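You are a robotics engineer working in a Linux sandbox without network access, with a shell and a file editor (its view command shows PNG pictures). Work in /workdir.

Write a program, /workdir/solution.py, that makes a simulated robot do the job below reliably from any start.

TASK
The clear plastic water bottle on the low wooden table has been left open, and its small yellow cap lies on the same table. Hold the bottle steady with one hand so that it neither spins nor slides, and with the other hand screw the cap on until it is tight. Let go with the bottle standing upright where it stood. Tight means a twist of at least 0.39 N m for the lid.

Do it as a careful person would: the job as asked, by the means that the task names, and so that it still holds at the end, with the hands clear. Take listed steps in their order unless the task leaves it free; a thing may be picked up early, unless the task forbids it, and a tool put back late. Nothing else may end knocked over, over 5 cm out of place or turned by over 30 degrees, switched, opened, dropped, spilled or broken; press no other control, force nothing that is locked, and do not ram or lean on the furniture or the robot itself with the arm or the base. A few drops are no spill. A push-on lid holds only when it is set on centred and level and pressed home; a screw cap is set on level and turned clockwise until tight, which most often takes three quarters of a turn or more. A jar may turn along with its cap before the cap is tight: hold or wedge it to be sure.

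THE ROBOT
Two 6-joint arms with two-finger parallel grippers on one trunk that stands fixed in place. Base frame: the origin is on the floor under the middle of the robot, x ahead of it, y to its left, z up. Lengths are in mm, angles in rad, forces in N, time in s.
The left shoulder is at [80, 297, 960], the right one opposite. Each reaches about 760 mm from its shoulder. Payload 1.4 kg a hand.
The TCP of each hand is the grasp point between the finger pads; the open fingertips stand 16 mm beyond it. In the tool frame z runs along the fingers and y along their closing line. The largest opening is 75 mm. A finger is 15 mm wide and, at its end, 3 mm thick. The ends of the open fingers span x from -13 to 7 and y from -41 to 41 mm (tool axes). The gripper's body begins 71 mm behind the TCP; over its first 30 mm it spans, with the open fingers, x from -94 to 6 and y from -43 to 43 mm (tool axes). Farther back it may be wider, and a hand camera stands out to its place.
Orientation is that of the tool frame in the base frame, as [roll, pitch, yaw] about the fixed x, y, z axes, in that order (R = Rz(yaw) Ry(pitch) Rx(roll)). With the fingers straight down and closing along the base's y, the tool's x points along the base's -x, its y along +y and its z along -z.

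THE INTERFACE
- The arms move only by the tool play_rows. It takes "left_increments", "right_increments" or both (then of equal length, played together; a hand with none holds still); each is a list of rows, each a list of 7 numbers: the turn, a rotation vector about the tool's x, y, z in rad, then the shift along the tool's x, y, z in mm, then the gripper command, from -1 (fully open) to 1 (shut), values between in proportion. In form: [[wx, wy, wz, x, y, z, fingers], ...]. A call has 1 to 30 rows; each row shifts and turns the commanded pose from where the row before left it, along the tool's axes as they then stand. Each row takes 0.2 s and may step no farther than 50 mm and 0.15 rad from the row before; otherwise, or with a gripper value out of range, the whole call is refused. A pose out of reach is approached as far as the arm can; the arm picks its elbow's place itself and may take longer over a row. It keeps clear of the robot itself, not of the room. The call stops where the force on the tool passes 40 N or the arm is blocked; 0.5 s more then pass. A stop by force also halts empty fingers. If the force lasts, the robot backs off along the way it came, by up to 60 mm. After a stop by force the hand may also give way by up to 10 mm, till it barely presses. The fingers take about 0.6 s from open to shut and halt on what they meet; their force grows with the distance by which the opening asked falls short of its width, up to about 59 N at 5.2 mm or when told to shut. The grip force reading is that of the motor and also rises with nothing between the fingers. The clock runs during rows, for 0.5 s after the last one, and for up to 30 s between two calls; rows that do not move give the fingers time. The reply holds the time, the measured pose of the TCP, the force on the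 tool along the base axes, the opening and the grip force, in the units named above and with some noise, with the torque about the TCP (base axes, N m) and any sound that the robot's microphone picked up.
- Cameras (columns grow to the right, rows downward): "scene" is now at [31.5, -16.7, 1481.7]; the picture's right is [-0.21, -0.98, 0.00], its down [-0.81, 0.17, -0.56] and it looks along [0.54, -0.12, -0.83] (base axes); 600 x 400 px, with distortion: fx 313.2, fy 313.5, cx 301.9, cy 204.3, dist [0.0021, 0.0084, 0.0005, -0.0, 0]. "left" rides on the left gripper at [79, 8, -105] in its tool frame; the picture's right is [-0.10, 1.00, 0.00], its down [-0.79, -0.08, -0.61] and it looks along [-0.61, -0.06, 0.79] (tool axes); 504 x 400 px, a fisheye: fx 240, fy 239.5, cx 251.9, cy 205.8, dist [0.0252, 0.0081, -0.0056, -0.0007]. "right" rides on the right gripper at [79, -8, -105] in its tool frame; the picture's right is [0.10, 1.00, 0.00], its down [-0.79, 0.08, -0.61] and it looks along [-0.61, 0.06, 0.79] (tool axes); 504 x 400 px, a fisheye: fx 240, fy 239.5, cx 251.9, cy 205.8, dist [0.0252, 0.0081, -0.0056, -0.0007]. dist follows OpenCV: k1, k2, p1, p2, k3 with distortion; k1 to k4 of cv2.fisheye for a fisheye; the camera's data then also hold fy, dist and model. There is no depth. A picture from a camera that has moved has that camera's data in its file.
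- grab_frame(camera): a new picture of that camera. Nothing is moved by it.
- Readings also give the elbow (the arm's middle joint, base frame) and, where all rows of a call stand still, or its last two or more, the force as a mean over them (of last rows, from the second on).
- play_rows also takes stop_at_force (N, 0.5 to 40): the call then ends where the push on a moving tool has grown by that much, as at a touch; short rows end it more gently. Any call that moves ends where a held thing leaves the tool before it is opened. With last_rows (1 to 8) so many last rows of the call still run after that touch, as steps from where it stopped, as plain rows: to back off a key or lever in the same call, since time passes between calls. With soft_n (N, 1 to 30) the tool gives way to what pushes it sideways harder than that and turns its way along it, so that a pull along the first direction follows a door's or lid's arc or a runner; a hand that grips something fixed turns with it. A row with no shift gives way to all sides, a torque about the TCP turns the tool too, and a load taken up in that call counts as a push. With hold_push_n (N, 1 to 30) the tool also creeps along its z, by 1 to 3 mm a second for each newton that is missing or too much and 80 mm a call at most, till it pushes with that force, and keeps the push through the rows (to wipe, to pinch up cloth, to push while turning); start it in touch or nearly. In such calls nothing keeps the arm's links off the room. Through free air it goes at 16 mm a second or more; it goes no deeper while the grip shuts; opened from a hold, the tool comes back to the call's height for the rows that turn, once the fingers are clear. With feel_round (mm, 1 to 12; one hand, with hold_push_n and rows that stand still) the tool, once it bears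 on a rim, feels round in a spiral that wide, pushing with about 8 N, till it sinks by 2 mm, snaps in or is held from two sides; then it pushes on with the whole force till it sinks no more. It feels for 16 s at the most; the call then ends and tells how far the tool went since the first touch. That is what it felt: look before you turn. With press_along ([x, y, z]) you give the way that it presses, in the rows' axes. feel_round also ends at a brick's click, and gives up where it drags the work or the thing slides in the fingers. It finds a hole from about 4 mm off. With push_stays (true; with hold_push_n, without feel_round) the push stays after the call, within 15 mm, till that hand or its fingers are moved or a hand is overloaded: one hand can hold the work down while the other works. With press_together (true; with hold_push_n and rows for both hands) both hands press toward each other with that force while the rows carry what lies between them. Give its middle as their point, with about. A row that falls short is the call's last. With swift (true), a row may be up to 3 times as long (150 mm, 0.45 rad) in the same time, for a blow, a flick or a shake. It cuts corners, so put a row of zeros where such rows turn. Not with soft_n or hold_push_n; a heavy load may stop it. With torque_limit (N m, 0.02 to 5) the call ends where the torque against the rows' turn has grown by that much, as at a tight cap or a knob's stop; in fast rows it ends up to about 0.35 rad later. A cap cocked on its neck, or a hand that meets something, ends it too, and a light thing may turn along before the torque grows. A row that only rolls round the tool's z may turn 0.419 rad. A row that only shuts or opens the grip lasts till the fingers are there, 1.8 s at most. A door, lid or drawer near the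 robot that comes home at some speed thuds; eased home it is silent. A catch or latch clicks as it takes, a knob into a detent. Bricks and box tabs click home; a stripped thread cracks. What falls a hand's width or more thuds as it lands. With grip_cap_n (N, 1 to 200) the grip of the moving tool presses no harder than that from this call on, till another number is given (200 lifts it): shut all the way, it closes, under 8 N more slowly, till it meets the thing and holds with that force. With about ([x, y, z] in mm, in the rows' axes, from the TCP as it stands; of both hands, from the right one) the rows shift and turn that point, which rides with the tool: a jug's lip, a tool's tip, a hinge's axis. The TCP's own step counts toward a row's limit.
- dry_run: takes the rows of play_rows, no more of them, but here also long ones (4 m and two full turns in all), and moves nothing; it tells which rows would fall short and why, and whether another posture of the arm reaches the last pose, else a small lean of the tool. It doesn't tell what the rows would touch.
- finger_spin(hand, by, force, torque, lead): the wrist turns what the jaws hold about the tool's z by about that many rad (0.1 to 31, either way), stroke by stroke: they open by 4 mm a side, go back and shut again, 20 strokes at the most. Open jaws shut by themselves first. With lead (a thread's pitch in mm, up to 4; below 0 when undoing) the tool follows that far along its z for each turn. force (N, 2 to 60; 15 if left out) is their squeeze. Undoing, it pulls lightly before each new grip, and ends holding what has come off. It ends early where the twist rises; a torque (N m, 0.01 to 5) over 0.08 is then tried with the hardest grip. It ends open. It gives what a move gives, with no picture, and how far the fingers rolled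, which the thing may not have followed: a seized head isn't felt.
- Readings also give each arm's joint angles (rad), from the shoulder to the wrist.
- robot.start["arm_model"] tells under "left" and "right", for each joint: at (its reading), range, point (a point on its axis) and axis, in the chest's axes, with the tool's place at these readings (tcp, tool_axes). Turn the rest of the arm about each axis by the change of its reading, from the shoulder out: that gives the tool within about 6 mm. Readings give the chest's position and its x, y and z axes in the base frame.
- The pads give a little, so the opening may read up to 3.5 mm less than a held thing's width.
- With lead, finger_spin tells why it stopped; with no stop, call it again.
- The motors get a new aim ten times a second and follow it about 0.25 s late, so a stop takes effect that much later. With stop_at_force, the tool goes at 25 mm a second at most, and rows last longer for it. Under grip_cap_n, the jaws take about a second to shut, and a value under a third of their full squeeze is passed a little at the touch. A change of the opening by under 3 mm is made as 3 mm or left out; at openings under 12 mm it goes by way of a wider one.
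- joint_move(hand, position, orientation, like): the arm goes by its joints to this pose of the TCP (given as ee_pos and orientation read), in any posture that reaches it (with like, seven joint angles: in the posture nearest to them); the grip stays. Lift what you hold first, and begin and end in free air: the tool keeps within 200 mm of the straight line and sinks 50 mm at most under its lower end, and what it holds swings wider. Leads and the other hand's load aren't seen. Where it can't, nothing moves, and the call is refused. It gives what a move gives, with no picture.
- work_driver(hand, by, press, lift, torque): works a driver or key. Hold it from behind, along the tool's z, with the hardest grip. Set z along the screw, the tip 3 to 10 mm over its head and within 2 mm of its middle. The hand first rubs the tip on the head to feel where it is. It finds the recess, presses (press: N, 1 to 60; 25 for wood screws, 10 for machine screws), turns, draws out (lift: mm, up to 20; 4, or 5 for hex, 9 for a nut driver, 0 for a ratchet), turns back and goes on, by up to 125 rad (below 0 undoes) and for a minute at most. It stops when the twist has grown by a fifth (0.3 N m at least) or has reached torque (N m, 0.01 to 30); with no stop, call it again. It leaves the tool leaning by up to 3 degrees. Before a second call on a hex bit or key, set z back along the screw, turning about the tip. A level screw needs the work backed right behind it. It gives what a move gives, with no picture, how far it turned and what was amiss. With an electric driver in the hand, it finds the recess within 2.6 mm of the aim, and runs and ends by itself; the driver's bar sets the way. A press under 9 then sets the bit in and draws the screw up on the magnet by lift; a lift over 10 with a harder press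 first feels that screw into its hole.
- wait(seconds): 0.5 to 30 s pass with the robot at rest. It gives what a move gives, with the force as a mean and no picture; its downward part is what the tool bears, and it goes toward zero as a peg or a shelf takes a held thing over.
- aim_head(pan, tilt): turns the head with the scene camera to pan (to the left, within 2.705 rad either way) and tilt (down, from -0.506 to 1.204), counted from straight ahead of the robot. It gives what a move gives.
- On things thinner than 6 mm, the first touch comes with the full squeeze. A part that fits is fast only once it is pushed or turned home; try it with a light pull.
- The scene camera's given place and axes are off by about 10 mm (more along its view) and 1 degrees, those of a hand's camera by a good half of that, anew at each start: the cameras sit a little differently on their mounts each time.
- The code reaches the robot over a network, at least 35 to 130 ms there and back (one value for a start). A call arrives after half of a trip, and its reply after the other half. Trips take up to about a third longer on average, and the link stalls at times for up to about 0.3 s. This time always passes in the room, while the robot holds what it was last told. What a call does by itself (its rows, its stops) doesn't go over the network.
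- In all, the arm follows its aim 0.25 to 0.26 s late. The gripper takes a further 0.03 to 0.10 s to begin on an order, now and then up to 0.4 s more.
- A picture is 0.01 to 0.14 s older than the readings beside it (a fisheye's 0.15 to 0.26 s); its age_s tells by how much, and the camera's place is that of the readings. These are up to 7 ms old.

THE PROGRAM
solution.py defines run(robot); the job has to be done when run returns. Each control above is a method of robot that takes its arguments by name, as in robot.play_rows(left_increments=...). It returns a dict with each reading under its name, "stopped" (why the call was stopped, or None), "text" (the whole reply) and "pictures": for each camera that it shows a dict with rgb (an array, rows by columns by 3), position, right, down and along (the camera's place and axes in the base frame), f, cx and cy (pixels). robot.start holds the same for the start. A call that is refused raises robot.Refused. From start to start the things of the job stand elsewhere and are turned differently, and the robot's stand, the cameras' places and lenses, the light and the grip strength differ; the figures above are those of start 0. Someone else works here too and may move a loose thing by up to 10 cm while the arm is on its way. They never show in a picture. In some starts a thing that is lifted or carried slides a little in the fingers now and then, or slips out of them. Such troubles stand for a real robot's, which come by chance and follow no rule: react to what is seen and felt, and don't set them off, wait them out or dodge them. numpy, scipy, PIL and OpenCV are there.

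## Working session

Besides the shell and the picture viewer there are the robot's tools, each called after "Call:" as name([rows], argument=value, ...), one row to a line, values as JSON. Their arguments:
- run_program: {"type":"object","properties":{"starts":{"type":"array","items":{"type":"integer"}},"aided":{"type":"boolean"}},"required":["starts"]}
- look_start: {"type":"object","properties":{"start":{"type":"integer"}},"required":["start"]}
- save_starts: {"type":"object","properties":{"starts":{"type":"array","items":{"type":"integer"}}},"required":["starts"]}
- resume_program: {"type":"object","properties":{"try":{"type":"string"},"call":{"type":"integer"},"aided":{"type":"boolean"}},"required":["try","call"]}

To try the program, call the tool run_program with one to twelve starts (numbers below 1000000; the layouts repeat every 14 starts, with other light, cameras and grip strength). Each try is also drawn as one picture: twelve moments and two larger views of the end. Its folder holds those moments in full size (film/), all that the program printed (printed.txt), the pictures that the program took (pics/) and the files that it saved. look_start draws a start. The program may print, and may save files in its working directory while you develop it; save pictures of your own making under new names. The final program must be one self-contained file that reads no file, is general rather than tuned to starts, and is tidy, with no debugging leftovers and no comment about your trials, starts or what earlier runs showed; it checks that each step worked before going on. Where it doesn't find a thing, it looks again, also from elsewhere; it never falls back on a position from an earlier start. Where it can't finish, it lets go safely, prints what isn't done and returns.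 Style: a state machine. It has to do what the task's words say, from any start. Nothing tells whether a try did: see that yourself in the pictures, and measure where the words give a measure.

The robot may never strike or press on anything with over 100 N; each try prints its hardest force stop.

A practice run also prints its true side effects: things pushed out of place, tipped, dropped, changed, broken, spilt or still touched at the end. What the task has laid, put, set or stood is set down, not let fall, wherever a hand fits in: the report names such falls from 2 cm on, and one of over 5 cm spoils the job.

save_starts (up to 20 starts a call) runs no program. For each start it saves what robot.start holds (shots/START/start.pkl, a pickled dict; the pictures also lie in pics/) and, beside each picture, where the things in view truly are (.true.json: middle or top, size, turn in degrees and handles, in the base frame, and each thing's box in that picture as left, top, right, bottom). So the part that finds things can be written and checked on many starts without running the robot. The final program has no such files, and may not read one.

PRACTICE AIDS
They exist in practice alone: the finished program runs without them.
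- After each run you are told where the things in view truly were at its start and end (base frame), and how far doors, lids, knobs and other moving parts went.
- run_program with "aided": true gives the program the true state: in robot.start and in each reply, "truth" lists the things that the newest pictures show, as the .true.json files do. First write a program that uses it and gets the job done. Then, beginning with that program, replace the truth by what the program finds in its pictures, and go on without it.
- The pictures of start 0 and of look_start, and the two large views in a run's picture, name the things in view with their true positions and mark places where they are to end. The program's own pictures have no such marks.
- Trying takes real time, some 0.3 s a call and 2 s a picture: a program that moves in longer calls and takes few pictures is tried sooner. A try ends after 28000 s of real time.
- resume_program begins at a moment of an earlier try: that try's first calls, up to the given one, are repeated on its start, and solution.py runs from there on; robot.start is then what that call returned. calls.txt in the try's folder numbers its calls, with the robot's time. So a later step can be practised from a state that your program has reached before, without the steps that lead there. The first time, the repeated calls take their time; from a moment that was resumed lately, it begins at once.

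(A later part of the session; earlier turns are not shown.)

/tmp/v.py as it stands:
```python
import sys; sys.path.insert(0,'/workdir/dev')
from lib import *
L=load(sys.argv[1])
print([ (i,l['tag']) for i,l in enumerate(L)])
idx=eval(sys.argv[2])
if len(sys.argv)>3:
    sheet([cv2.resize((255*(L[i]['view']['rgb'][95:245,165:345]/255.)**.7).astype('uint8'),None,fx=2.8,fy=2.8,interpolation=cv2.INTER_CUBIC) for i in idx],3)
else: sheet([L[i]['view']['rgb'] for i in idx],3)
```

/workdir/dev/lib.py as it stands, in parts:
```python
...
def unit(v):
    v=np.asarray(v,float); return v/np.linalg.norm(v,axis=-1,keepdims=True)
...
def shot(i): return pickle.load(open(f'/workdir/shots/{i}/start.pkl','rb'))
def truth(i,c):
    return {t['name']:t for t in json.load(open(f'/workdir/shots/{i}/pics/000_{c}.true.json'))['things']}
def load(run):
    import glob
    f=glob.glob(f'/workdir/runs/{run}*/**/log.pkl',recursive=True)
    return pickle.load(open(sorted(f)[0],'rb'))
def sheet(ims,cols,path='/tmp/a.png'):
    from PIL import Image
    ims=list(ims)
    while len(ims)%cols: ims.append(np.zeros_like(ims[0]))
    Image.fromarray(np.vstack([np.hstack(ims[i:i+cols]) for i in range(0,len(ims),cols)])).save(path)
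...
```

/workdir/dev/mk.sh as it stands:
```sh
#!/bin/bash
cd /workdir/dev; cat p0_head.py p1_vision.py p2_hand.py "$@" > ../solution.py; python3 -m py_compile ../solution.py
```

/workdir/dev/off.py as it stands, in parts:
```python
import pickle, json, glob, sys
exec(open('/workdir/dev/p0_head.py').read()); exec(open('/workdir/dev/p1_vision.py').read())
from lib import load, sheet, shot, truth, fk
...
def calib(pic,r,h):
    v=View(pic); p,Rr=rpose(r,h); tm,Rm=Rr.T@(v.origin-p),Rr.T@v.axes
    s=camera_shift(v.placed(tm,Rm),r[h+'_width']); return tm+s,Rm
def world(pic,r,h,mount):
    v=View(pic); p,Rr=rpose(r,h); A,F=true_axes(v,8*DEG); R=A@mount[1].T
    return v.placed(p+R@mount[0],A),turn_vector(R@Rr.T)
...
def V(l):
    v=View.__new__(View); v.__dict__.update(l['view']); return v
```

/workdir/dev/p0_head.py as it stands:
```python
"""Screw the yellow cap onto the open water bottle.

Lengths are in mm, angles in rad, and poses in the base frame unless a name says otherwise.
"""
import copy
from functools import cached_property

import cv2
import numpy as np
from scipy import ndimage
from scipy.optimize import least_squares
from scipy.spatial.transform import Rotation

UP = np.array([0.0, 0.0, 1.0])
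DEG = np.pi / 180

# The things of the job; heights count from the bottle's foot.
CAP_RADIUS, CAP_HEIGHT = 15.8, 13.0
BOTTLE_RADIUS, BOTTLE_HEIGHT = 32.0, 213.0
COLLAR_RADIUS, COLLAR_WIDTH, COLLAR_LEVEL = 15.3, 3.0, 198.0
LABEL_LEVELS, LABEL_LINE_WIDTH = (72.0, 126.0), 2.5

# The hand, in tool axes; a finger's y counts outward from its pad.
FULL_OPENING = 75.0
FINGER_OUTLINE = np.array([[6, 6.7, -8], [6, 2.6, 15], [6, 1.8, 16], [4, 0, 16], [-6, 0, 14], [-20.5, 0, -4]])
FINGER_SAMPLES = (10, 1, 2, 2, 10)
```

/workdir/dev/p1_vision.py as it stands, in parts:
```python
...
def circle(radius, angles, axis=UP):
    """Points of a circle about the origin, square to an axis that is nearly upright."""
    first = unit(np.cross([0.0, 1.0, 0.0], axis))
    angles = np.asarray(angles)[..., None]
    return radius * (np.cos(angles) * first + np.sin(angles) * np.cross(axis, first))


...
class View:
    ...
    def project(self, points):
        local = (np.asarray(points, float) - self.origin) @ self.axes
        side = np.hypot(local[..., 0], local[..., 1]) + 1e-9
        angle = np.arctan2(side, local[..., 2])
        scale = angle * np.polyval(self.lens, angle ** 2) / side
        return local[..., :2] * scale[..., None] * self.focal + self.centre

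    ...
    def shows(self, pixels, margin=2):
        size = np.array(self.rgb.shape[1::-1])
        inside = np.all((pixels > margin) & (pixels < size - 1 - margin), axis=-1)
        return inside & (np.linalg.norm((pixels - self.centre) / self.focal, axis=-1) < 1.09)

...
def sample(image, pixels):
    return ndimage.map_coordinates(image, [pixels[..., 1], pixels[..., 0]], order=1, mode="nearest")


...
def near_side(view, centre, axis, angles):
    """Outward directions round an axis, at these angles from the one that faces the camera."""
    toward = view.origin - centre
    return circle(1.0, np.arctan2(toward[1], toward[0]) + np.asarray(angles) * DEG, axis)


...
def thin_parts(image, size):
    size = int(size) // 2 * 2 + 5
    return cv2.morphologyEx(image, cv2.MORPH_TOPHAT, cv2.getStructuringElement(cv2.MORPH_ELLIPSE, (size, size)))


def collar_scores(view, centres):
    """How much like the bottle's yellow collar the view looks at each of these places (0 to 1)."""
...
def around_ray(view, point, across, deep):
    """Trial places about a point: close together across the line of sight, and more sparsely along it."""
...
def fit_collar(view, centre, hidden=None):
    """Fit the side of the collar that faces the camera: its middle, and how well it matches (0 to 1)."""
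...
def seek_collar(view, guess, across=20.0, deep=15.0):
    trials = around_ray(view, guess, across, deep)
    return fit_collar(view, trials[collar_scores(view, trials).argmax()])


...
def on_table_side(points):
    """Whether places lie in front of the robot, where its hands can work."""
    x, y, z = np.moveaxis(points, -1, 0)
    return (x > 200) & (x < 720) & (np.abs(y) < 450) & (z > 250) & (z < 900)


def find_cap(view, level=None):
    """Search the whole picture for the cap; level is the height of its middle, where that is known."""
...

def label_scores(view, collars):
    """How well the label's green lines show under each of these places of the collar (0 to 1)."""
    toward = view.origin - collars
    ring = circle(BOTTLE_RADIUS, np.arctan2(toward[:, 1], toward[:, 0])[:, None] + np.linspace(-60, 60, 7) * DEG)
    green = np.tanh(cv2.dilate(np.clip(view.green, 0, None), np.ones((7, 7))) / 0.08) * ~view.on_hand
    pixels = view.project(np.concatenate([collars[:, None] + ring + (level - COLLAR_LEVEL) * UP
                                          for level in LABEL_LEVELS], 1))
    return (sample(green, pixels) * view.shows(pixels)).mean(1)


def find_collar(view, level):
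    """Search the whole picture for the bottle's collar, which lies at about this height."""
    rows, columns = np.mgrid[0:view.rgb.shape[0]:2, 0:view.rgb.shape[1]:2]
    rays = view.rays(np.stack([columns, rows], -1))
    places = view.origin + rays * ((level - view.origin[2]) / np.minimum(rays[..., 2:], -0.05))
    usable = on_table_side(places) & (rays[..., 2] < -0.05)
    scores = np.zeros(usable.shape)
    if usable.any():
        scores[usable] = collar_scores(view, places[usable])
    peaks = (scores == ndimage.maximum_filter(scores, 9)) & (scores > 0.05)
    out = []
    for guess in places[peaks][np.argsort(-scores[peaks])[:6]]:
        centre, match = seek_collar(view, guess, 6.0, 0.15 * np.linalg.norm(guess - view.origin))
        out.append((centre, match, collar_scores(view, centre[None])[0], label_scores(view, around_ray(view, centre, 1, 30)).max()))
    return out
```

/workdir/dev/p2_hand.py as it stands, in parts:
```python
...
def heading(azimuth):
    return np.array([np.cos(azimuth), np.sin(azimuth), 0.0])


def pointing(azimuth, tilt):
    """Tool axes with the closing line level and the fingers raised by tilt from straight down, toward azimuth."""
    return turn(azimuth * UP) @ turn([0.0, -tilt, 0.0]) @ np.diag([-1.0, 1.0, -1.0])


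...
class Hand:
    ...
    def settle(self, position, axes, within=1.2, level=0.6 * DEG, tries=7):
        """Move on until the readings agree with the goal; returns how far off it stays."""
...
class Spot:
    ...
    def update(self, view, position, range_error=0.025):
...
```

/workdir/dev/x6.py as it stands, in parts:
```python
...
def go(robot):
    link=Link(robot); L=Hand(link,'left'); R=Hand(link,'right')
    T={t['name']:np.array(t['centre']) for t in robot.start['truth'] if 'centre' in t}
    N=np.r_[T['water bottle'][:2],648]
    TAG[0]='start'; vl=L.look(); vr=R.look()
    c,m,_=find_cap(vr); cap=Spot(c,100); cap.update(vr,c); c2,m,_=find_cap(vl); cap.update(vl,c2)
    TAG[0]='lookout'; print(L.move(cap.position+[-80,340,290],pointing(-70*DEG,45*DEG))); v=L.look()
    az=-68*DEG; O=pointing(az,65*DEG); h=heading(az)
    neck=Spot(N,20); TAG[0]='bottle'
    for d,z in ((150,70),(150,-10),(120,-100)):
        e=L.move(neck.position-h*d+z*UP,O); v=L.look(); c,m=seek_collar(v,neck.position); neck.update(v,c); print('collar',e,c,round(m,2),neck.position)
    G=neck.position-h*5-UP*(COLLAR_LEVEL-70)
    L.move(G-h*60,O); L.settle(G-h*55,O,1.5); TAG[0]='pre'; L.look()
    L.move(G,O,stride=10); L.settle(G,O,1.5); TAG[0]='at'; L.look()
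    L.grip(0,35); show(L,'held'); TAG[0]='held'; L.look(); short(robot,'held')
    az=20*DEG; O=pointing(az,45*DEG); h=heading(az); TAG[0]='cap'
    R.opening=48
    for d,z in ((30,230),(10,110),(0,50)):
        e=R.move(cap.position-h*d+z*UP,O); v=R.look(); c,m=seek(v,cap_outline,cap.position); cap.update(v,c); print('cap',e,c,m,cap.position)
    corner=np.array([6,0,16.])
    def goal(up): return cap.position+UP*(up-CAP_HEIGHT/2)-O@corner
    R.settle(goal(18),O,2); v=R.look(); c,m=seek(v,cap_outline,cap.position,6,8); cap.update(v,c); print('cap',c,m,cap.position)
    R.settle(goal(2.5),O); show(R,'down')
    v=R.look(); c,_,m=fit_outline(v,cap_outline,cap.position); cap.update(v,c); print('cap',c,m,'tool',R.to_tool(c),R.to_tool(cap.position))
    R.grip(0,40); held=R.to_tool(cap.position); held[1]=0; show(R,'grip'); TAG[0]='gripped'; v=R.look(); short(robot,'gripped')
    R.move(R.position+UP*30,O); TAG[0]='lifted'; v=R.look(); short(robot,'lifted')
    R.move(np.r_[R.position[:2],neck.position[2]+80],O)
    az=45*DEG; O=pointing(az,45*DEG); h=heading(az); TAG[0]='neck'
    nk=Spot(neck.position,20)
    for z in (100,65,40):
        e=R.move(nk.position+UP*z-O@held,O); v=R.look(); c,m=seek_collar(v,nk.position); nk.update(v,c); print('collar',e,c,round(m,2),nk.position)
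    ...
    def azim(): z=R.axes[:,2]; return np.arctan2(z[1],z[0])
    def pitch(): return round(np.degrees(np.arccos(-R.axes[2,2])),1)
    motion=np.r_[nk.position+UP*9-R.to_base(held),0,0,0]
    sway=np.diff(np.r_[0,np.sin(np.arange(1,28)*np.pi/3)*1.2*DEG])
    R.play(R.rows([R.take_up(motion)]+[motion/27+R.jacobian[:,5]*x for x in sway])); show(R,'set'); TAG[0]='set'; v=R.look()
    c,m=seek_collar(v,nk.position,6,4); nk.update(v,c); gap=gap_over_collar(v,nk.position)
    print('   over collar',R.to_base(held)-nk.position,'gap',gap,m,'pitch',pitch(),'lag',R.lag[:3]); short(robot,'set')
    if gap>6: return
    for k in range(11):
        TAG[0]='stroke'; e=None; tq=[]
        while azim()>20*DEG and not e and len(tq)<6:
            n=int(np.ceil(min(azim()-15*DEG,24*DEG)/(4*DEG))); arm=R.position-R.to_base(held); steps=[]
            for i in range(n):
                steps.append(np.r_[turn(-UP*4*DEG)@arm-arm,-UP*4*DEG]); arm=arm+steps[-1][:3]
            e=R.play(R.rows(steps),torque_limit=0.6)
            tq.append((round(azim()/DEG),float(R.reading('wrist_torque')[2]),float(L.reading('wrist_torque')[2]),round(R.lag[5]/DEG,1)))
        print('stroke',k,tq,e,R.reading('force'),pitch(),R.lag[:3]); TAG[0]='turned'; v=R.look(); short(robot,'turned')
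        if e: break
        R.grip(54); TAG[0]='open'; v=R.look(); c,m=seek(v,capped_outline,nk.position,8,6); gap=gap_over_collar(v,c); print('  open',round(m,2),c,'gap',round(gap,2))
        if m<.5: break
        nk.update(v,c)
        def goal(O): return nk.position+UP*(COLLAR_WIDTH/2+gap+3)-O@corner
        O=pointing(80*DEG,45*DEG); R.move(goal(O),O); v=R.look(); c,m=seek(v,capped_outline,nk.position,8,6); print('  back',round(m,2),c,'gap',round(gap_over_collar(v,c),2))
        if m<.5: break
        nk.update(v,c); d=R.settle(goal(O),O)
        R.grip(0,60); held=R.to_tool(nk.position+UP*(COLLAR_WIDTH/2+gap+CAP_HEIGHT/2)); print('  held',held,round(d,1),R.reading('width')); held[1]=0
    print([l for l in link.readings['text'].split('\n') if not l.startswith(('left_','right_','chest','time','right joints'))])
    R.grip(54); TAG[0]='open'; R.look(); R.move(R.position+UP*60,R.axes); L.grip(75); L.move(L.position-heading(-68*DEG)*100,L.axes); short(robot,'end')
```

```bash
cd /workdir/dev; python3 - <<'E'
s=open('x6.py').read()
s=s.replace("az=-68*DEG; O=pointing(az,65*DEG)","az=-83*DEG; O=pointing(az,65*DEG)").replace("heading(-68*DEG)*100","heading(-83*DEG)*100")
s=s.replace("R.settle(goal(2.5),O)","R.settle(goal(4),O)")
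s=s.replace("while azim()>20*DEG and not e and len(tq)<6:","while azim()>25*DEG and not e and len(tq)<6:").replace("min(azim()-15*DEG,24*DEG)","min(azim()-20*DEG,24*DEG)")
s=s.replace("        if e: break\n","        if e and e!='out of reach': break\n")
s=s.replace("for k in range(11):","for k in range(14):")
s=s.replace("c,m,_=find_cap(vr)","c,m,*_=find_cap(vr)")
open('x8.py','w').write(s)
E
./mk.sh dbg.py x8.py
```

```text
(no output)
```

Call:
run_program(starts=[13], aided=true)

```text
start 13: the program ran to its end; ended at 194 s after 181 calls; force stops 0; side effects: none; picture: runs/013_start13/film.png
truly, at the start (base frame, mm): water bottle middle [450.0, 70.0, 556.0], turned 69.0 degrees; lid middle [440.0, -120.0, 456.0], turned 180.0 degrees; storage bin lid middle [722.0, -85.0, 645.0], turned 180.0 degrees; printer front door middle [411.0, -555.0, 598.0], turned to -0.0 degrees (shut 0.0, open 88.0)
truly, at the end (base frame, mm): water bottle middle [449.0, 60.0, 556.0], turned 68.0 degrees; lid middle [449.0, 60.0, 660.0], turned -66.0 degrees; paper bundle middle [720.0, 36.0, 525.0], turned -90.0 degrees; paper bundle middle [721.0, 38.0, 546.0], turned -90.0 degrees; paper bundle middle [722.0, 39.0, 485.0], turned -90.0 degrees; paper bundle middle [725.0, 39.0, 506.0], turned -90.0 degrees; paper bundle middle [724.0, 38.0, 566.0], turned -88.0 degrees; paper bundle middle [723.0, 37.0, 463.0], turned -89.0 degrees; storage bin lid middle [722.0, -84.0, 645.0], turned 180.0 degrees; storage bin middle [722.0, -85.0, 550.0], turned 180.0 degrees; paper bundle middle [723.0, -207.0, 564.0], turned -88.0 degrees; paper bundle middle [723.0, -205.0, 540.0], turned -89.0 degrees; paper bundle middle [720.0, -206.0, 515.0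], turned -91.0 degrees
truly, parts that move: printer front door turns from 0 (shut) to 88 (open) degrees: -0 at the start, -0 to -0 on the way, -0 at the end
.0, 673.0], -160.0, 1) ([451.0, 70.0, 556.0], 69.0, 0)
   over collar [-0.47 -0.25 24.28] gap 15.356210327148439
set r 84.0 [444.9  73.  678.4] F [-2.0, -2.4, 5.5] T [-0.28, 0.23, -0.01] w 30.3 30.4 
   over collar [ 1.12  0.86 13.71] gap 5.537727355957031 0.9483919824915218 pitch 45.4 lag [-1.43 -2.17 -8.53]
  TRUE set ([450.0, 68.0, 663.0], -160.0, 1) ([451.0, 69.0, 557.0], 69.0, 0)
stroke 0 [(21, 0.12, 0.02, np.float64(-0.6))] None [-2.5 -4.3  4.4] 46.2 [-2.04 -1.19 -7.13]
  TRUE turned ([450.0, 68.0, 663.0], 177.0, 1) ([451.0, 69.0, 557.0], 69.0, 1)
  open 0.92 [452.17  78.45 651.61] gap 5.19
  back 0.94 [446.72  70.38 655.19] gap 4.19
  held [ 0.45  0.56 13.81] 2.6 30.3
stroke 1 [(56, 0.09, 0.0, np.float64(-0.3)), (32, 0.14, -0.05, np.float64(-0.3)), (20, 0.13, -0.06, np.float64(-0.8))] None [-1.2 -3.3 -0.5] 46.4 [4.99 2.46 5.52]
  TRUE turned ([445.0, 65.0, 663.0], 118.0, 2) ([448.0, 64.0, 558.0], 68.0, 2)
  open 0.9 [451.46  76.71 651.17] gap 4.94
  back 0.88 [445.1   74.45 652.4 ] gap 3.58
  held [ 4.15  0.38 12.79] 1.2 30.6
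stroke 2 [(55, 0.11, 0.08, np.float64(0.0)), (31, 0.15, -0.01, np.float64(-0.3)), (19, 0.16, 0.0, np.float64(-0.3))] None [-2.3 -3.9  2.1] 47.5 [-0.43 -2.33 -3.11]
  TRUE turned ([446.0, 67.0, 662.0], 59.0, 2) ([449.0, 66.0, 557.0], 68.0, 2)
  open 1.0 [448.79  77.43 652.1 ] gap 4.03
  back 0.92 [444.19  70.21 655.14] gap 2.66
  held [ 3.17  0.72 14.25] 0.8 30.3
stroke 3 [(57, 0.08, -0.03, np.float64(-0.6)), (32, 0.18, 0.06, np.float64(-0.5)), (17, 0.11, 0.02, np.float64(-0.8))] None [-1.  -3.4  1.3] 47.3 [ 0.3  -2.74 -1.21]
  TRUE turned ([445.0, 67.0, 661.0], -4.0, 2) ([449.0, 64.0, 557.0], 68.0, 2)
  open 0.98 [449.7   77.01 651.54] gap 3.45
  back 0.92 [443.45  70.59 655.45] gap 2.16
  held [ 4.05  1.03 12.48] 1.1 30.3
stroke 4 [(56, 0.08, -0.01, np.float64(-0.3)), (32, 0.35, -0.18, np.float64(-1.3)), (17, 0.7, -0.54, np.float64(-3.3))] None [-1.3 -3.8  2. ] 47.8 [ 1.15 -6.94 -4.69]
  TRUE turned ([442.0, 69.0, 661.0], -64.0, 3) ([445.0, 64.0, 558.0], 67.0, 3)
  open 0.94 [446.26  79.17 652.14] gap 2.64
  back 0.96 [441.24  71.29 656.65] gap 1.54
  held [ 4.2   0.34 13.78] 0.9 30.6
stroke 5 [(77, -0.16, 0.21, np.float64(0.0))] stopped in row 3 (right hand): the torque grew by the amount asked; the commanded pose is now the measured one [-2.5 -0.7 -0.2] 45.2 [0. 0. 0.]
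  TRUE turned ([444.0, 69.0, 661.0], -66.0, 3) ([446.0, 65.0, 557.0], 68.0, 3)
[]
  TRUE end ([449.0, 60.0, 660.0], -66.0, 0) ([449.0, 60.0, 556.0], 68.0, 0)
```

```bash
cd /workdir; head -c 2500 runs/013_start13/printed.txt; python3 /tmp/v.py 013 "[0,1,2,3,4,5]" >/dev/null; python3 - <<'E'
import pickle
for i in (0,1,5):
    s=pickle.load(open(f'/workdir/shots/{i}/start.pkl','rb')); print([k for k in s.keys()]); print(s['text'][:300])
E
```

```text
None
collar None [454.37  41.58 641.1 ] 0.99 [453.38  51.77 642.99]
collar None [455.35  36.22 647.55] 0.98 [453.72  53.03 645.04]
collar None [453.86  61.6  646.02] 0.96 [453.81  60.02 646.31]
held l 32.2 [453.9  64.7 517.6] F [-2.9, 1.1, 5.2] T [0.12, -0.07, 0.04] w 63.2 32.7 
  TRUE held ([440.0, -120.0, 456.0], 180.0, 0) ([451.0, 70.0, 556.0], 69.0, 0)
cap None [ 453.77 -115.34  458.39] 0.0 [ 448.67 -117.27  466.66]
cap None [ 439.95 -117.17  458.01] 0.7125 [ 442.91 -116.    455.75]
cap None [ 441.97 -113.66  456.79] 0.975 [ 441.81 -114.    456.85]
cap [ 440.16 -114.6   458.74] 0.9875 [ 440.83 -114.33  458.29]
down r 53.0 [ 434.4 -116.6  471.4] F [-1.2, -1.0, -1.4] T [0.03, -0.01, 0.04] w 47.9 0.0 
cap [ 441.22 -114.74  459.78] 0.8625 tool [ 3.26 -0.67 13.18] [ 3.88 -0.55 13.03]
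grip r 56.2 [ 434.1 -116.3  471.1] F [-1.0, -0.3, 0.6] T [0.0, -0.03, 0.02] w 30.3 36.9 
  TRUE gripped ([440.0, -119.0, 457.0], 180.0, 0) ([451.0, 70.0, 556.0], 69.0, 0)
  TRUE lifted ([438.0, -119.0, 486.0], 180.0, 0) ([451.0, 70.0, 556.0], 69.0, 0)
collar None [447.67  77.18 655.07] 0.93 [447.61  77.05 655.15]
collar None [447.84  77.59 654.53] 0.94 [447.76  77.46 654.67]
collar None [450.7   79.92 652.55] 0.92 [449.03  78.23 653.68]
collar 0.7 [447.28  75.62 655.11] 0.94 [448.57  77.28 654.28]
collar 0.7 [449.24  76.64 654.59] 0.89 [448.99  76.9  654.47]
held [0.   0.   0.89] 0.95 -1.3418025374289912
  TRUE hover ([448.0, 68.0, 673.0], -160.0, 1) ([451.0, 70.0, 556.0], 69.0, 0)
   over collar [-0.47 -0.25 24.28] gap 15.356210327148439
set r 84.0 [444.9  73.  678.4] F [-2.0, -2.4, 5.5] T [-0.28, 0.23, -0.01] w 30.3 30.4 
   over collar [ 1.12  0.86 13.71] gap 5.537727355957031 0.9483919824915218 pitch 45.4 lag [-1.43 -2.17 -8.53]
  TRUE set ([450.0, 68.0, 663.0], -160.0, 1) ([451.0, 69.0, 557.0], 69.0, 0)
stroke 0 [(21, 0.12, 0.02, np.float64(-0.6))] None [-2.5 -4.3  4.4] 46.2 [-2.04 -1.19 -7.13]
  TRUE turned ([450.0, 68.0, 663.0], 177.0, 1) ([451.0, 69.0, 557.0], 69.0, 1)
  open 0.92 [452.17  78.45 651.61] gap 5.19
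  back 0.94 [446.72  70.38 655.19] gap 4.19
  held [ 0.45  0.56 13.81] 2.6 30.3
stroke 1 [(56, 0.09, 0.0, np.float64(-0.3)), (32, 0.14, -0.05, np.float64(-0.3)), (20, 0.13, -0.06, np.float64(-0.8))] None [-1.2 -3.3 -0.5] 46.4 [4.99 2.46 5.52]
  TRUE turned ([445.0, 65.0, 663.0], 118.0, 2) ([448.0, 64.0, 558.0], 68.0, 2)
  open 0.9 [451.46  76.71 651.17] gap 4.94
  back 0.88 [445.1   74.45 652.4 ] gap 3.58
  held [ 4.15  0.38 12.79] 1.2 30.6
stroke 2 [(55, 0.11, ['stopped', 'text', 'time_s', 'left_ee_pos', 'left_orientation', 'left_force', 'left_wrist_torque', 'left_width', 'left_grip_force', 'left_joint angles', 'left_elbow', 'right_ee_pos', 'right_orientation', 'right_force', 'right_wrist_torque', 'right_width', 'right_grip_force', 'right_joint angles', 'right_elbow', 'chest position', 'chest axes', 'head pan, tilt', 'pictures', 'arm_model']
time_s: 0.0
left_ee_pos: [414.0, 239.6, 868.6]
left_orientation: [3.136, 0.005, 3.141]
left_force: [0.1, -0.3, -0.7]
left_wrist_torque: [0.01, -0.03, 0.0]
left_width: 75.1
left_grip_force: 0.0
left_joint angles: [0.152, 0.56, 0.0, 1.55, 1.026, 1.576, 0.154]
left_elbow: [219.0, 276.0, 1184.0]
right_e
['stopped', 'text', 'time_s', 'left_ee_pos', 'left_orientation', 'left_force', 'left_wrist_torque', 'left_width', 'left_grip_force', 'left_joint angles', 'left_elbow', 'right_ee_pos', 'right_orientation', 'right_force', 'right_wrist_torque', 'right_width', 'right_grip_force', 'right_joint angles', 'right_elbow', 'chest position', 'chest axes', 'pictures', 'arm_model']
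time_s: 0.0
left_ee_pos: [342.8, 270.8, 816.1]
left_orientation: [3.135, 0.004, 3.141]
left_force: [-0.5, 0.5, 0.9]
left_wrist_torque: [0.02, 0.0, 0.01]
left_width: 75.0
left_grip_force: 0.1
left_joint angles: [0.093, 0.398, 0.0, 2.035, 0.707, 1.578, 0.093]
left_elbow: [182.3, 289.1, 1203.2]
right_e
['stopped', 'text', 'time_s', 'left_ee_pos', 'left_orientation', 'left_force', 'left_wrist_torque', 'left_width', 'left_grip_force', 'left_joint angles', 'left_elbow', 'right_ee_pos', 'right_orientation', 'right_force', 'right_wrist_torque', 'right_width', 'right_grip_force', 'right_joint angles', 'right_elbow', 'chest position', 'chest axes', 'head pan, tilt', 'pictures', 'arm_model']
time_s: 0.0
left_ee_pos: [366.3, 148.1, 861.3]
left_orientation: [3.14, 0.005, 3.14]
left_force: [0.4, 0.2, -0.7]
left_wrist_torque: [0.03, 0.0, 0.02]
left_width: 75.1
left_grip_force: 0.1
left_joint angles: [0.41, 0.496, 0.0, 1.682, 0.96, 1.576, 0.41]
left_elbow: [193.1, 242.0, 1192.0]
right_ee_pos
```

View /tmp/a.png

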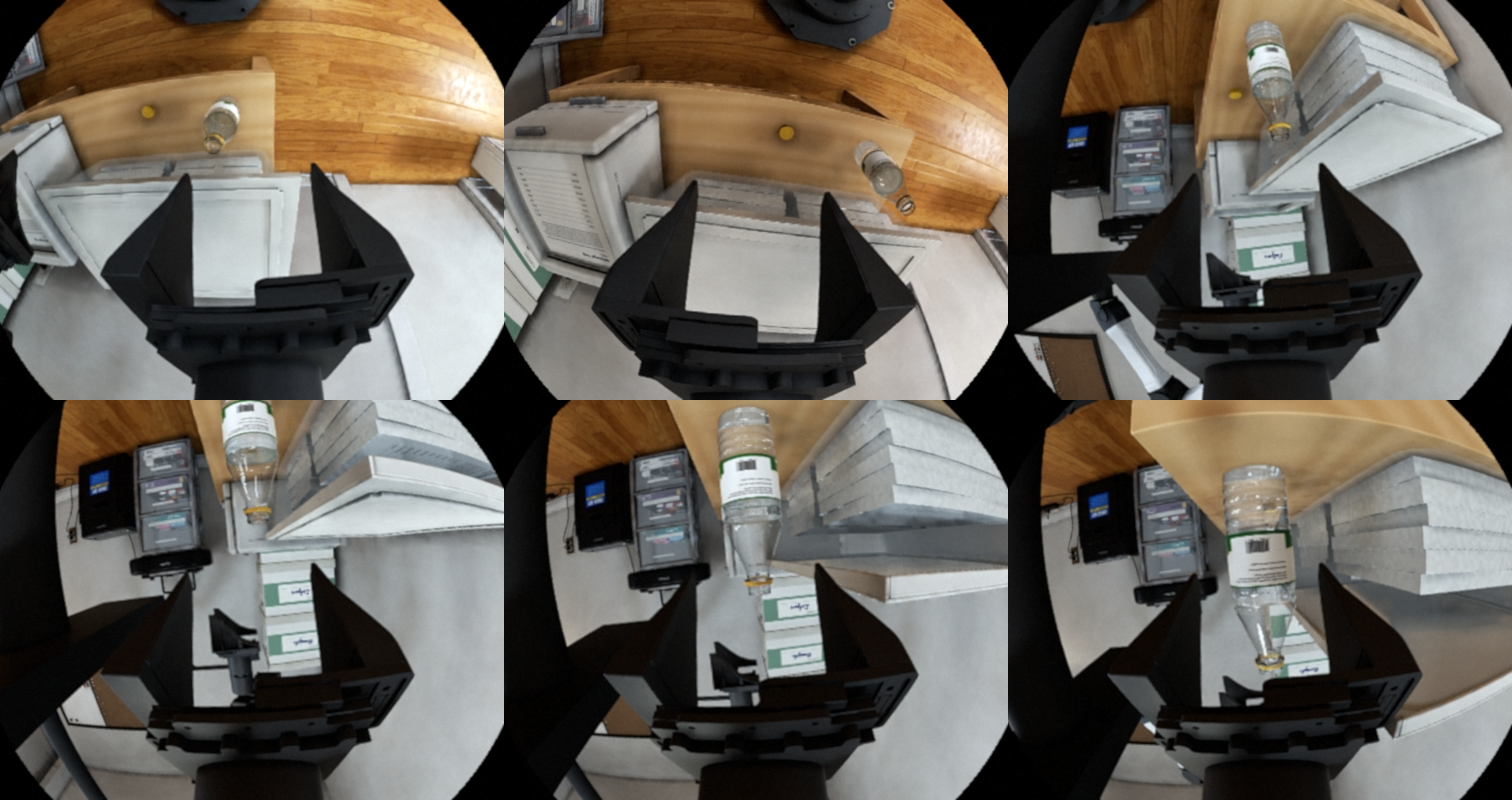

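View /workdir/runs/013_start13/film.png

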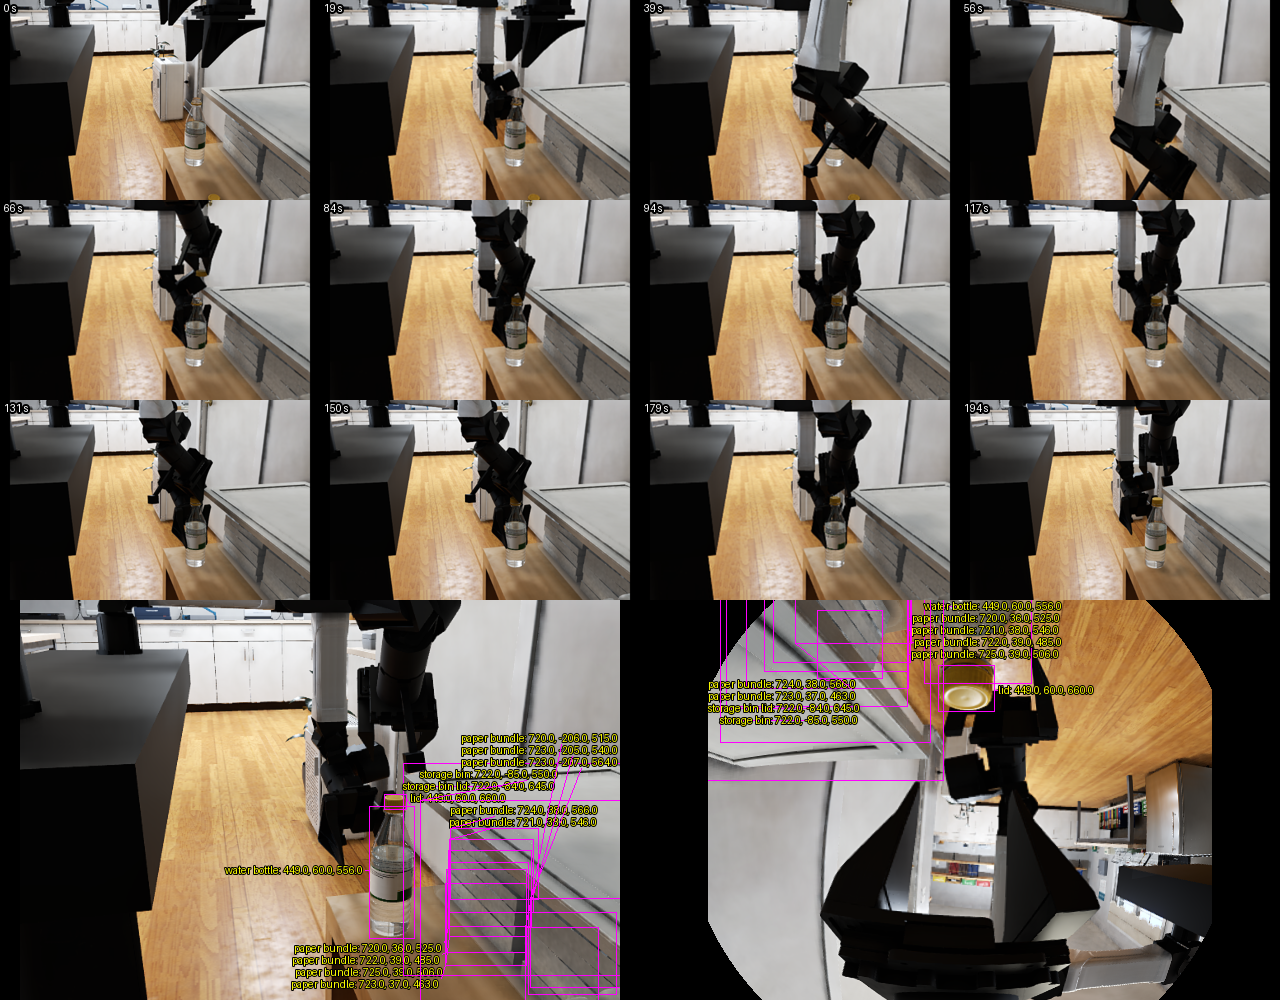

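```bash
cd /workdir/dev; python3 - <<'E'
from lib import *
for i in range(14):
    T={}
    for c in ('left','right','scene'):
        T.update(truth(i,c))
    b=T['water bottle']; l=T['lid']; s=T.get('storage bin lid')
    k='centre' if 'centre' in b else 'middle'
    print(i,b[k],l[k],np.subtract(b[k],l[k])[:2], s and (s[k],s['size']), b['size'])
E
cat > e10.py <<'E'
from off import *
def green_profile(v,c,levels):
    ring=BOTTLE_RADIUS*near_side(v,c,UP,np.linspace(-50,50,21))
    return sample(v.green,v.project(c+ring+(levels[:,None,None]-COLLAR_LEVEL)*UP)).mean(1)
for run in ('013','011'):
  L=load(run)
  for i,l in enumerate(L[:9]):
    if l['hand']!='left': continue
    v=V(l); c,m=seek_collar(v,np.array([452,66,648.]),25,20)
    ray=unit(c-v.origin); d=np.linalg.norm(c-v.origin)
    ks=np.arange(.75,1.15,.002)
    S=np.array([green_profile(v,v.origin+ray*d*k,np.array(LABEL_LEVELS)) for k in ks])
    print(run,i,l['tag'],c,round(m,2),'d',round(d),'best',[(round(ks[S[:,j].argmax()],3),round(S[:,j].max(),2)) for j in (0,1)],v.origin+ray*d*ks[S.sum(1).argmax()])
E
python3 e10.py
```

```text
0 [477.0, 97.0, 556.0] [490.0, -70.0, 456.0] [-13. 167.] ([772.0, -35.0, 645.0], [413.0, 593.0, 18.0]) [64.0, 64.0, 213.0]
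1 [430.0, 140.0, 556.0] [440.0, -20.0, 456.0] [-10. 160.] ([722.0, 15.0, 645.0], [413.0, 593.0, 18.0]) [64.0, 64.0, 213.0]
2 [413.0, 29.0, 556.0] [390.0, -70.0, 456.0] [23. 99.] ([672.0, -35.0, 645.0], [413.0, 593.0, 18.0]) [64.0, 64.0, 213.0]
3 [491.0, 176.0, 556.0] [490.0, -70.0, 456.0] [  1. 246.] ([772.0, -35.0, 645.0], [413.0, 593.0, 18.0]) [64.0, 64.0, 213.0]
4 [495.0, -17.0, 556.0] [490.0, -120.0, 456.0] [  5. 103.] None [64.0, 64.0, 213.0]
5 [450.0, 32.0, 556.0] [490.0, -70.0, 456.0] [-40. 102.] None [64.0, 64.0, 213.0]
6 [512.0, 77.0, 556.0] [490.0, -20.0, 456.0] [22. 97.] ([772.0, 15.0, 645.0], [413.0, 593.0, 18.0]) [64.0, 64.0, 213.0]
7 [451.0, 23.0, 556.0] [440.0, -120.0, 456.0] [ 11. 143.] ([722.0, -85.0, 645.0], [413.0, 593.0, 18.0]) [64.0, 64.0, 213.0]
8 [457.0, 117.0, 556.0] [440.0, -70.0, 456.0] [ 17. 187.] ([722.0, -35.0, 645.0], [413.0, 593.0, 18.0]) [64.0, 64.0, 213.0]
9 [483.0, 121.0, 556.0] [490.0, -120.0, 456.0] [ -7. 241.] None [64.0, 64.0, 213.0]
10 [466.0, 29.0, 556.0] [440.0, -70.0, 456.0] [26. 99.] ([722.0, -35.0, 645.0], [413.0, 593.0, 18.0]) [64.0, 64.0, 213.0]
11 [466.0, -34.0, 556.0] [490.0, -120.0, 456.0] [-24.  86.] None [64.0, 64.0, 213.0]
12 [447.0, 155.0, 556.0] [440.0, -70.0, 456.0] [  7. 225.] ([722.0, -35.0, 645.0], [413.0, 593.0, 18.0]) [64.0, 64.0, 213.0]
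13 [450.0, 70.0, 556.0] [440.0, -120.0, 456.0] [ 10. 190.] ([722.0, -85.0, 645.0], [413.0, 593.0, 18.0]) [64.0, 64.0, 213.0]
013 0 start [439.87  74.96 679.97] 0.95 d 352 best [(np.float64(1.09), np.float32(0.01)), (np.float64(0.932), np.float32(-0.02))] [461.77  65.45 633.63]
013 2 lookout [462.27  49.23 634.14] 0.99 d 365 best [(np.float64(0.898), np.float32(0.11)), (np.float64(0.824), np.float32(0.06))] [448.33  79.96 649.92]
013 3 bottle [454.36  41.59 641.1 ] 0.99 d 316 best [(np.float64(0.872), np.float32(0.13)), (np.float64(0.788), np.float32(0.03))] [450.55  81.25 648.42]
013 4 bottle [455.35  36.16 647.55] 0.98 d 300 best [(np.float64(0.852), np.float32(0.21)), (np.float64(0.756), np.float32(0.07))] [451.45  80.05 642.36]
013 5 bottle [453.86  61.61 646.02] 0.96 d 270 best [(np.float64(0.922), np.float32(0.27)), (np.float64(0.794), np.float32(0.05))] [452.34  80.42 636.6 ]
013 6 pre [453.26  59.18 619.84] 0.15 d 228 best [(np.float64(1.14), np.float32(0.32)), (np.float64(0.75), np.float32(-0.04))] [455.17  32.17 636.61]
013 7 at [472.72 100.79 651.21] 0.0 d 183 best [(np.float64(0.862), np.float32(0.16)), (np.float64(0.976), np.float32(-0.02))] [469.23 114.11 630.04]
013 8 held [472.69 100.82 651.07] 0.0 d 184 best [(np.float64(0.86), np.float32(0.16)), (np.float64(0.962), np.float32(-0.02))] [469.11 114.31 629.48]
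011 0 start [439.87  74.96 679.97] 0.95 d 352 best [(np.float64(1.09), np.float32(0.01)), (np.float64(0.932), np.float32(-0.02))] [461.77  65.45 633.63]
011 2 lookout [454.2   69.22 644.26] 0.99 d 341 best [(np.float64(0.954), np.float32(0.11)), (np.float64(0.872), np.float32(0.06))] [448.26  82.11 650.93]
011 3 bottle [459.73  53.76 640.13] 0.99 d 306 best [(np.float64(0.92), np.float32(0.06)), (np.float64(0.814), np.float32(0.03))] [451.56  76.38 644.72]
011 4 bottle [464.95  37.64 645.18] 0.97 d 307 best [(np.float64(0.848), np.float32(0.21)), (np.float64(0.75), np.float32(0.04))] [448.66  81.6  639.62]
011 5 bottle [456.98  55.96 646.58] 0.97 d 282 best [(np.float64(0.898), np.float32(0.29)), (np.float64(0.772), np.float32(0.06))] [448.33  80.34 633.94]
011 6 pre [434.44  67.48 614.02] 0.54 d 216 best [(np.float64(1.148), np.float32(0.05)), (np.float64(1.148), np.float32(0.01))] [440.64  41.51 631.63]
011 7 at [462.62 105.08 651.12] 0.0 d 185 best [(np.float64(0.856), np.float32(0.13)), (np.float64(0.928), np.float32(-0.01))] [455.38 117.57 628.79]
011 8 held [462.63 105.07 651.25] 0.0 d 185 best [(np.float64(0.856), np.float32(0.15)), (np.float64(0.954), np.float32(-0.01))] [455.37 117.64 628.99]
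```

```bash
cd /workdir/dev; cat > e11.py <<'E'
from off import *
L=load('013'); ims=[]
obs=[]
for i in (2,3,4,5):
    v=V(L[i]); c,m=seek_collar(v,np.array([452,66,648.]),25,20); obs.append((v.origin,unit(c-v.origin)))
A=sum(np.eye(3)-np.outer(r,r) for o,r in obs); b=sum((np.eye(3)-np.outer(r,r))@o for o,r in obs); C=np.linalg.solve(A,b); print(C,[np.linalg.norm(np.cross(C-o,r)).round(1) for o,r in obs])
for i in (2,3,4,5,6,7):
    v=V(L[i]); lv=np.arange(215,-10,-.33); an=np.linspace(-90,90,240)
    ring=BOTTLE_RADIUS*near_side(v,C,UP,an); px=v.project(C+ring+(lv[:,None,None]-COLLAR_LEVEL)*UP)
    im=np.stack([sample(v.rgb[...,k].astype(float),px) for k in range(3)],-1).astype('uint8').copy()
    for z in range(0,210,10): y=int((215-z)/.33); cv2.line(im,(0,y),(8,y),(255,0,0)); cv2.putText(im,str(z),(9,y+4),0,.35,(255,0,0))
    ims.append(im); g=sample(v.green,px)[:,60:180].mean(1)
    print(i,[(round(lv[k],1),round(g[k],2)) for k in np.nonzero((g==ndimage.maximum_filter(g,31))&(g>.02))[0]])
sheet(ims,6)
E
python3 e11.py
```

```text
[453.    66.88 644.18] [np.float64(1.3), np.float64(1.9), np.float64(0.5), np.float64(0.9)]
2 [(np.float64(111.0), np.float32(0.07)), (np.float64(63.2), np.float32(0.1))]
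3 [(np.float64(112.0), np.float32(0.03)), (np.float64(64.8), np.float32(0.15)), (np.float64(28.9), np.float32(0.1))]
4 [(np.float64(215.0), np.float32(0.03)), (np.float64(110.7), np.float32(0.08)), (np.float64(64.2), np.float32(0.21))]
5 [(np.float64(140.1), np.float32(0.02)), (np.float64(109.7), np.float32(0.05)), (np.float64(63.2), np.float32(0.26))]
6 [(np.float64(62.5), np.float32(0.32))]
7 [(np.float64(62.2), np.float32(0.39))]
```

View /tmp/a.png

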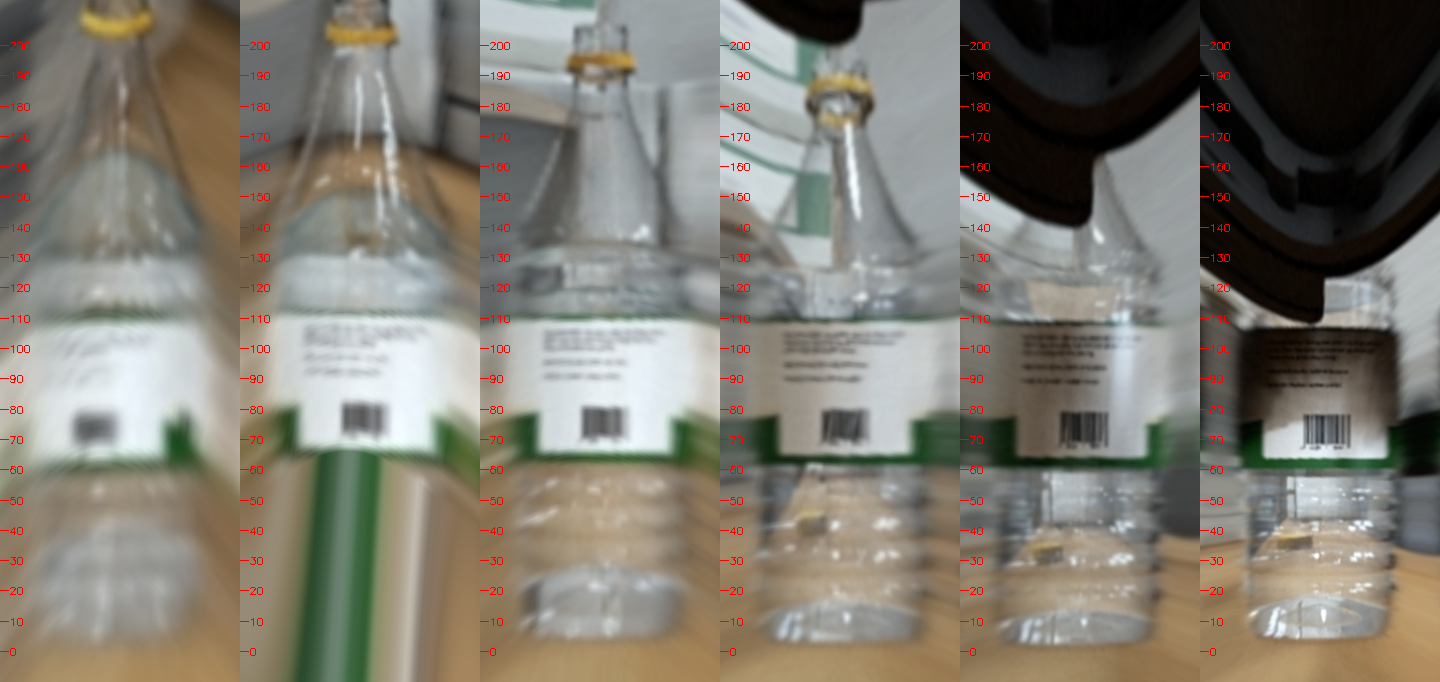

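```bash
cd /workdir/dev; python3 - <<'E'
s=open('p0_head.py').read()
s=s.replace("LABEL_LEVELS, LABEL_LINE_WIDTH = (72.0, 126.0), 2.5","LABEL_BAND_LEVEL, LABEL_PAPER_LEVEL = 64.0, 100.0")
open('p0_head.py','w').write(s)
s=open('p1_vision.py').read()
i=s.index("def label_scores")
s=s[:i]+'''def label_scores(view, collars):
    """How well the white label with the green band at its foot shows under each place of the collar (0 to 1)."""
    toward = view.origin - collars
    ring = circle(BOTTLE_RADIUS, np.arctan2(toward[:, 1], toward[:, 0])[:, None] + np.linspace(-60, 60, 7) * DEG)
    band, paper = (view.project(collars[:, None] + ring + (level - COLLAR_LEVEL) * UP)
                   for level in (LABEL_BAND_LEVEL, LABEL_PAPER_LEVEL))
    green = np.tanh(cv2.dilate(np.clip(view.green, 0, None), np.ones((3, 3))) / 0.08)
    contrast = np.tanh(np.clip(sample(view.shade, paper) - sample(view.shade, band), 0, None) / 2)
    return ((sample(green, band) + contrast) / 2 * view.shows(band)).mean(1)


def find_bottle(view):
    """Search the whole picture for the bottle: the middle of its collar, or None."""
    thin = thin_parts(view.yellow, 6) * ~view.on_hand
    near_yellow = cv2.dilate((thin > 0.08).astype(np.uint8), np.ones((15, 15)))[::3, ::3]
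    rays = view.rays(3 * np.argwhere(near_yellow)[:, ::-1])
    found = []
    for distance in np.geomspace(170, 650, 20):
        places = view.origin + rays * distance
        places = places[on_table_side(places)]
        if len(places):
            scores = collar_scores(view, places) * label_scores(view, places)
            found.append((scores.max(), places[scores.argmax()]))
    best, best_score = None, 0.0
    for _, guess in sorted(found, key=lambda one: -one[0])[:5]:
        trials = around_ray(view, guess, 6.0, 0.06 * np.linalg.norm(guess - view.origin))
        scores = collar_scores(view, trials) * label_scores(view, trials)
        if scores.max() > best_score:
            best, best_score = trials[scores.argmax()], scores.max()
    return best, best_score
'''
open('p1_vision.py','w').write(s)
E
cat > e12.py <<'E'
from off import *
import time
from multiprocessing import Pool
def one(i):
    s=shot(i); out=[]
    T={}
    for c in ('left','right','scene'): T.update(truth(i,c))
    k='centre' if 'centre' in T['lid'] else 'middle'
    N=np.r_[T['water bottle'][k][:2],648]; C=np.array(T['lid'][k])
    for h in ('left','right'):
        m=calib(s['pictures'][h],s,h); v,_=world(s['pictures'][h],s,h,m); t=time.process_time()
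        c,sc=find_bottle(v); t=time.process_time()-t
        cc=find_cap(v)
        out.append(f"{i} {h[0]} bottle {c-N} {sc:.2f} col {collar_scores(v,c[None])[0]:.2f} lab {label_scores(v,c[None])[0]:.2f} fit {fit_collar(v,c)[1]:.2f} {t:.1f}s | cap {None if cc[0] is None else cc[0]-C} {np.array(cc[1:])}")
    return '\n'.join(out)
with Pool(2) as p:
    for o in p.map(one,range(20)): print(o)
E
OMP_NUM_THREADS=1 python3 e12.py
```

```text
multiprocessing.pool.RemoteTraceback: 
"""
Traceback (most recent call last):
  File "/workdir/dev/e12.py", line 8, in one
    k='centre' if 'centre' in T['lid'] else 'middle'
                              ~^^^^^^^
KeyError: 'lid'
"""

The above exception was the direct cause of the following exception:

Traceback (most recent call last):
  File "/workdir/dev/e12.py", line 17, in <module>
    for o in p.map(one,range(20)): print(o)
             ~~~~~^^^^^^^^^^^^^^^
KeyError: 'lid'
```

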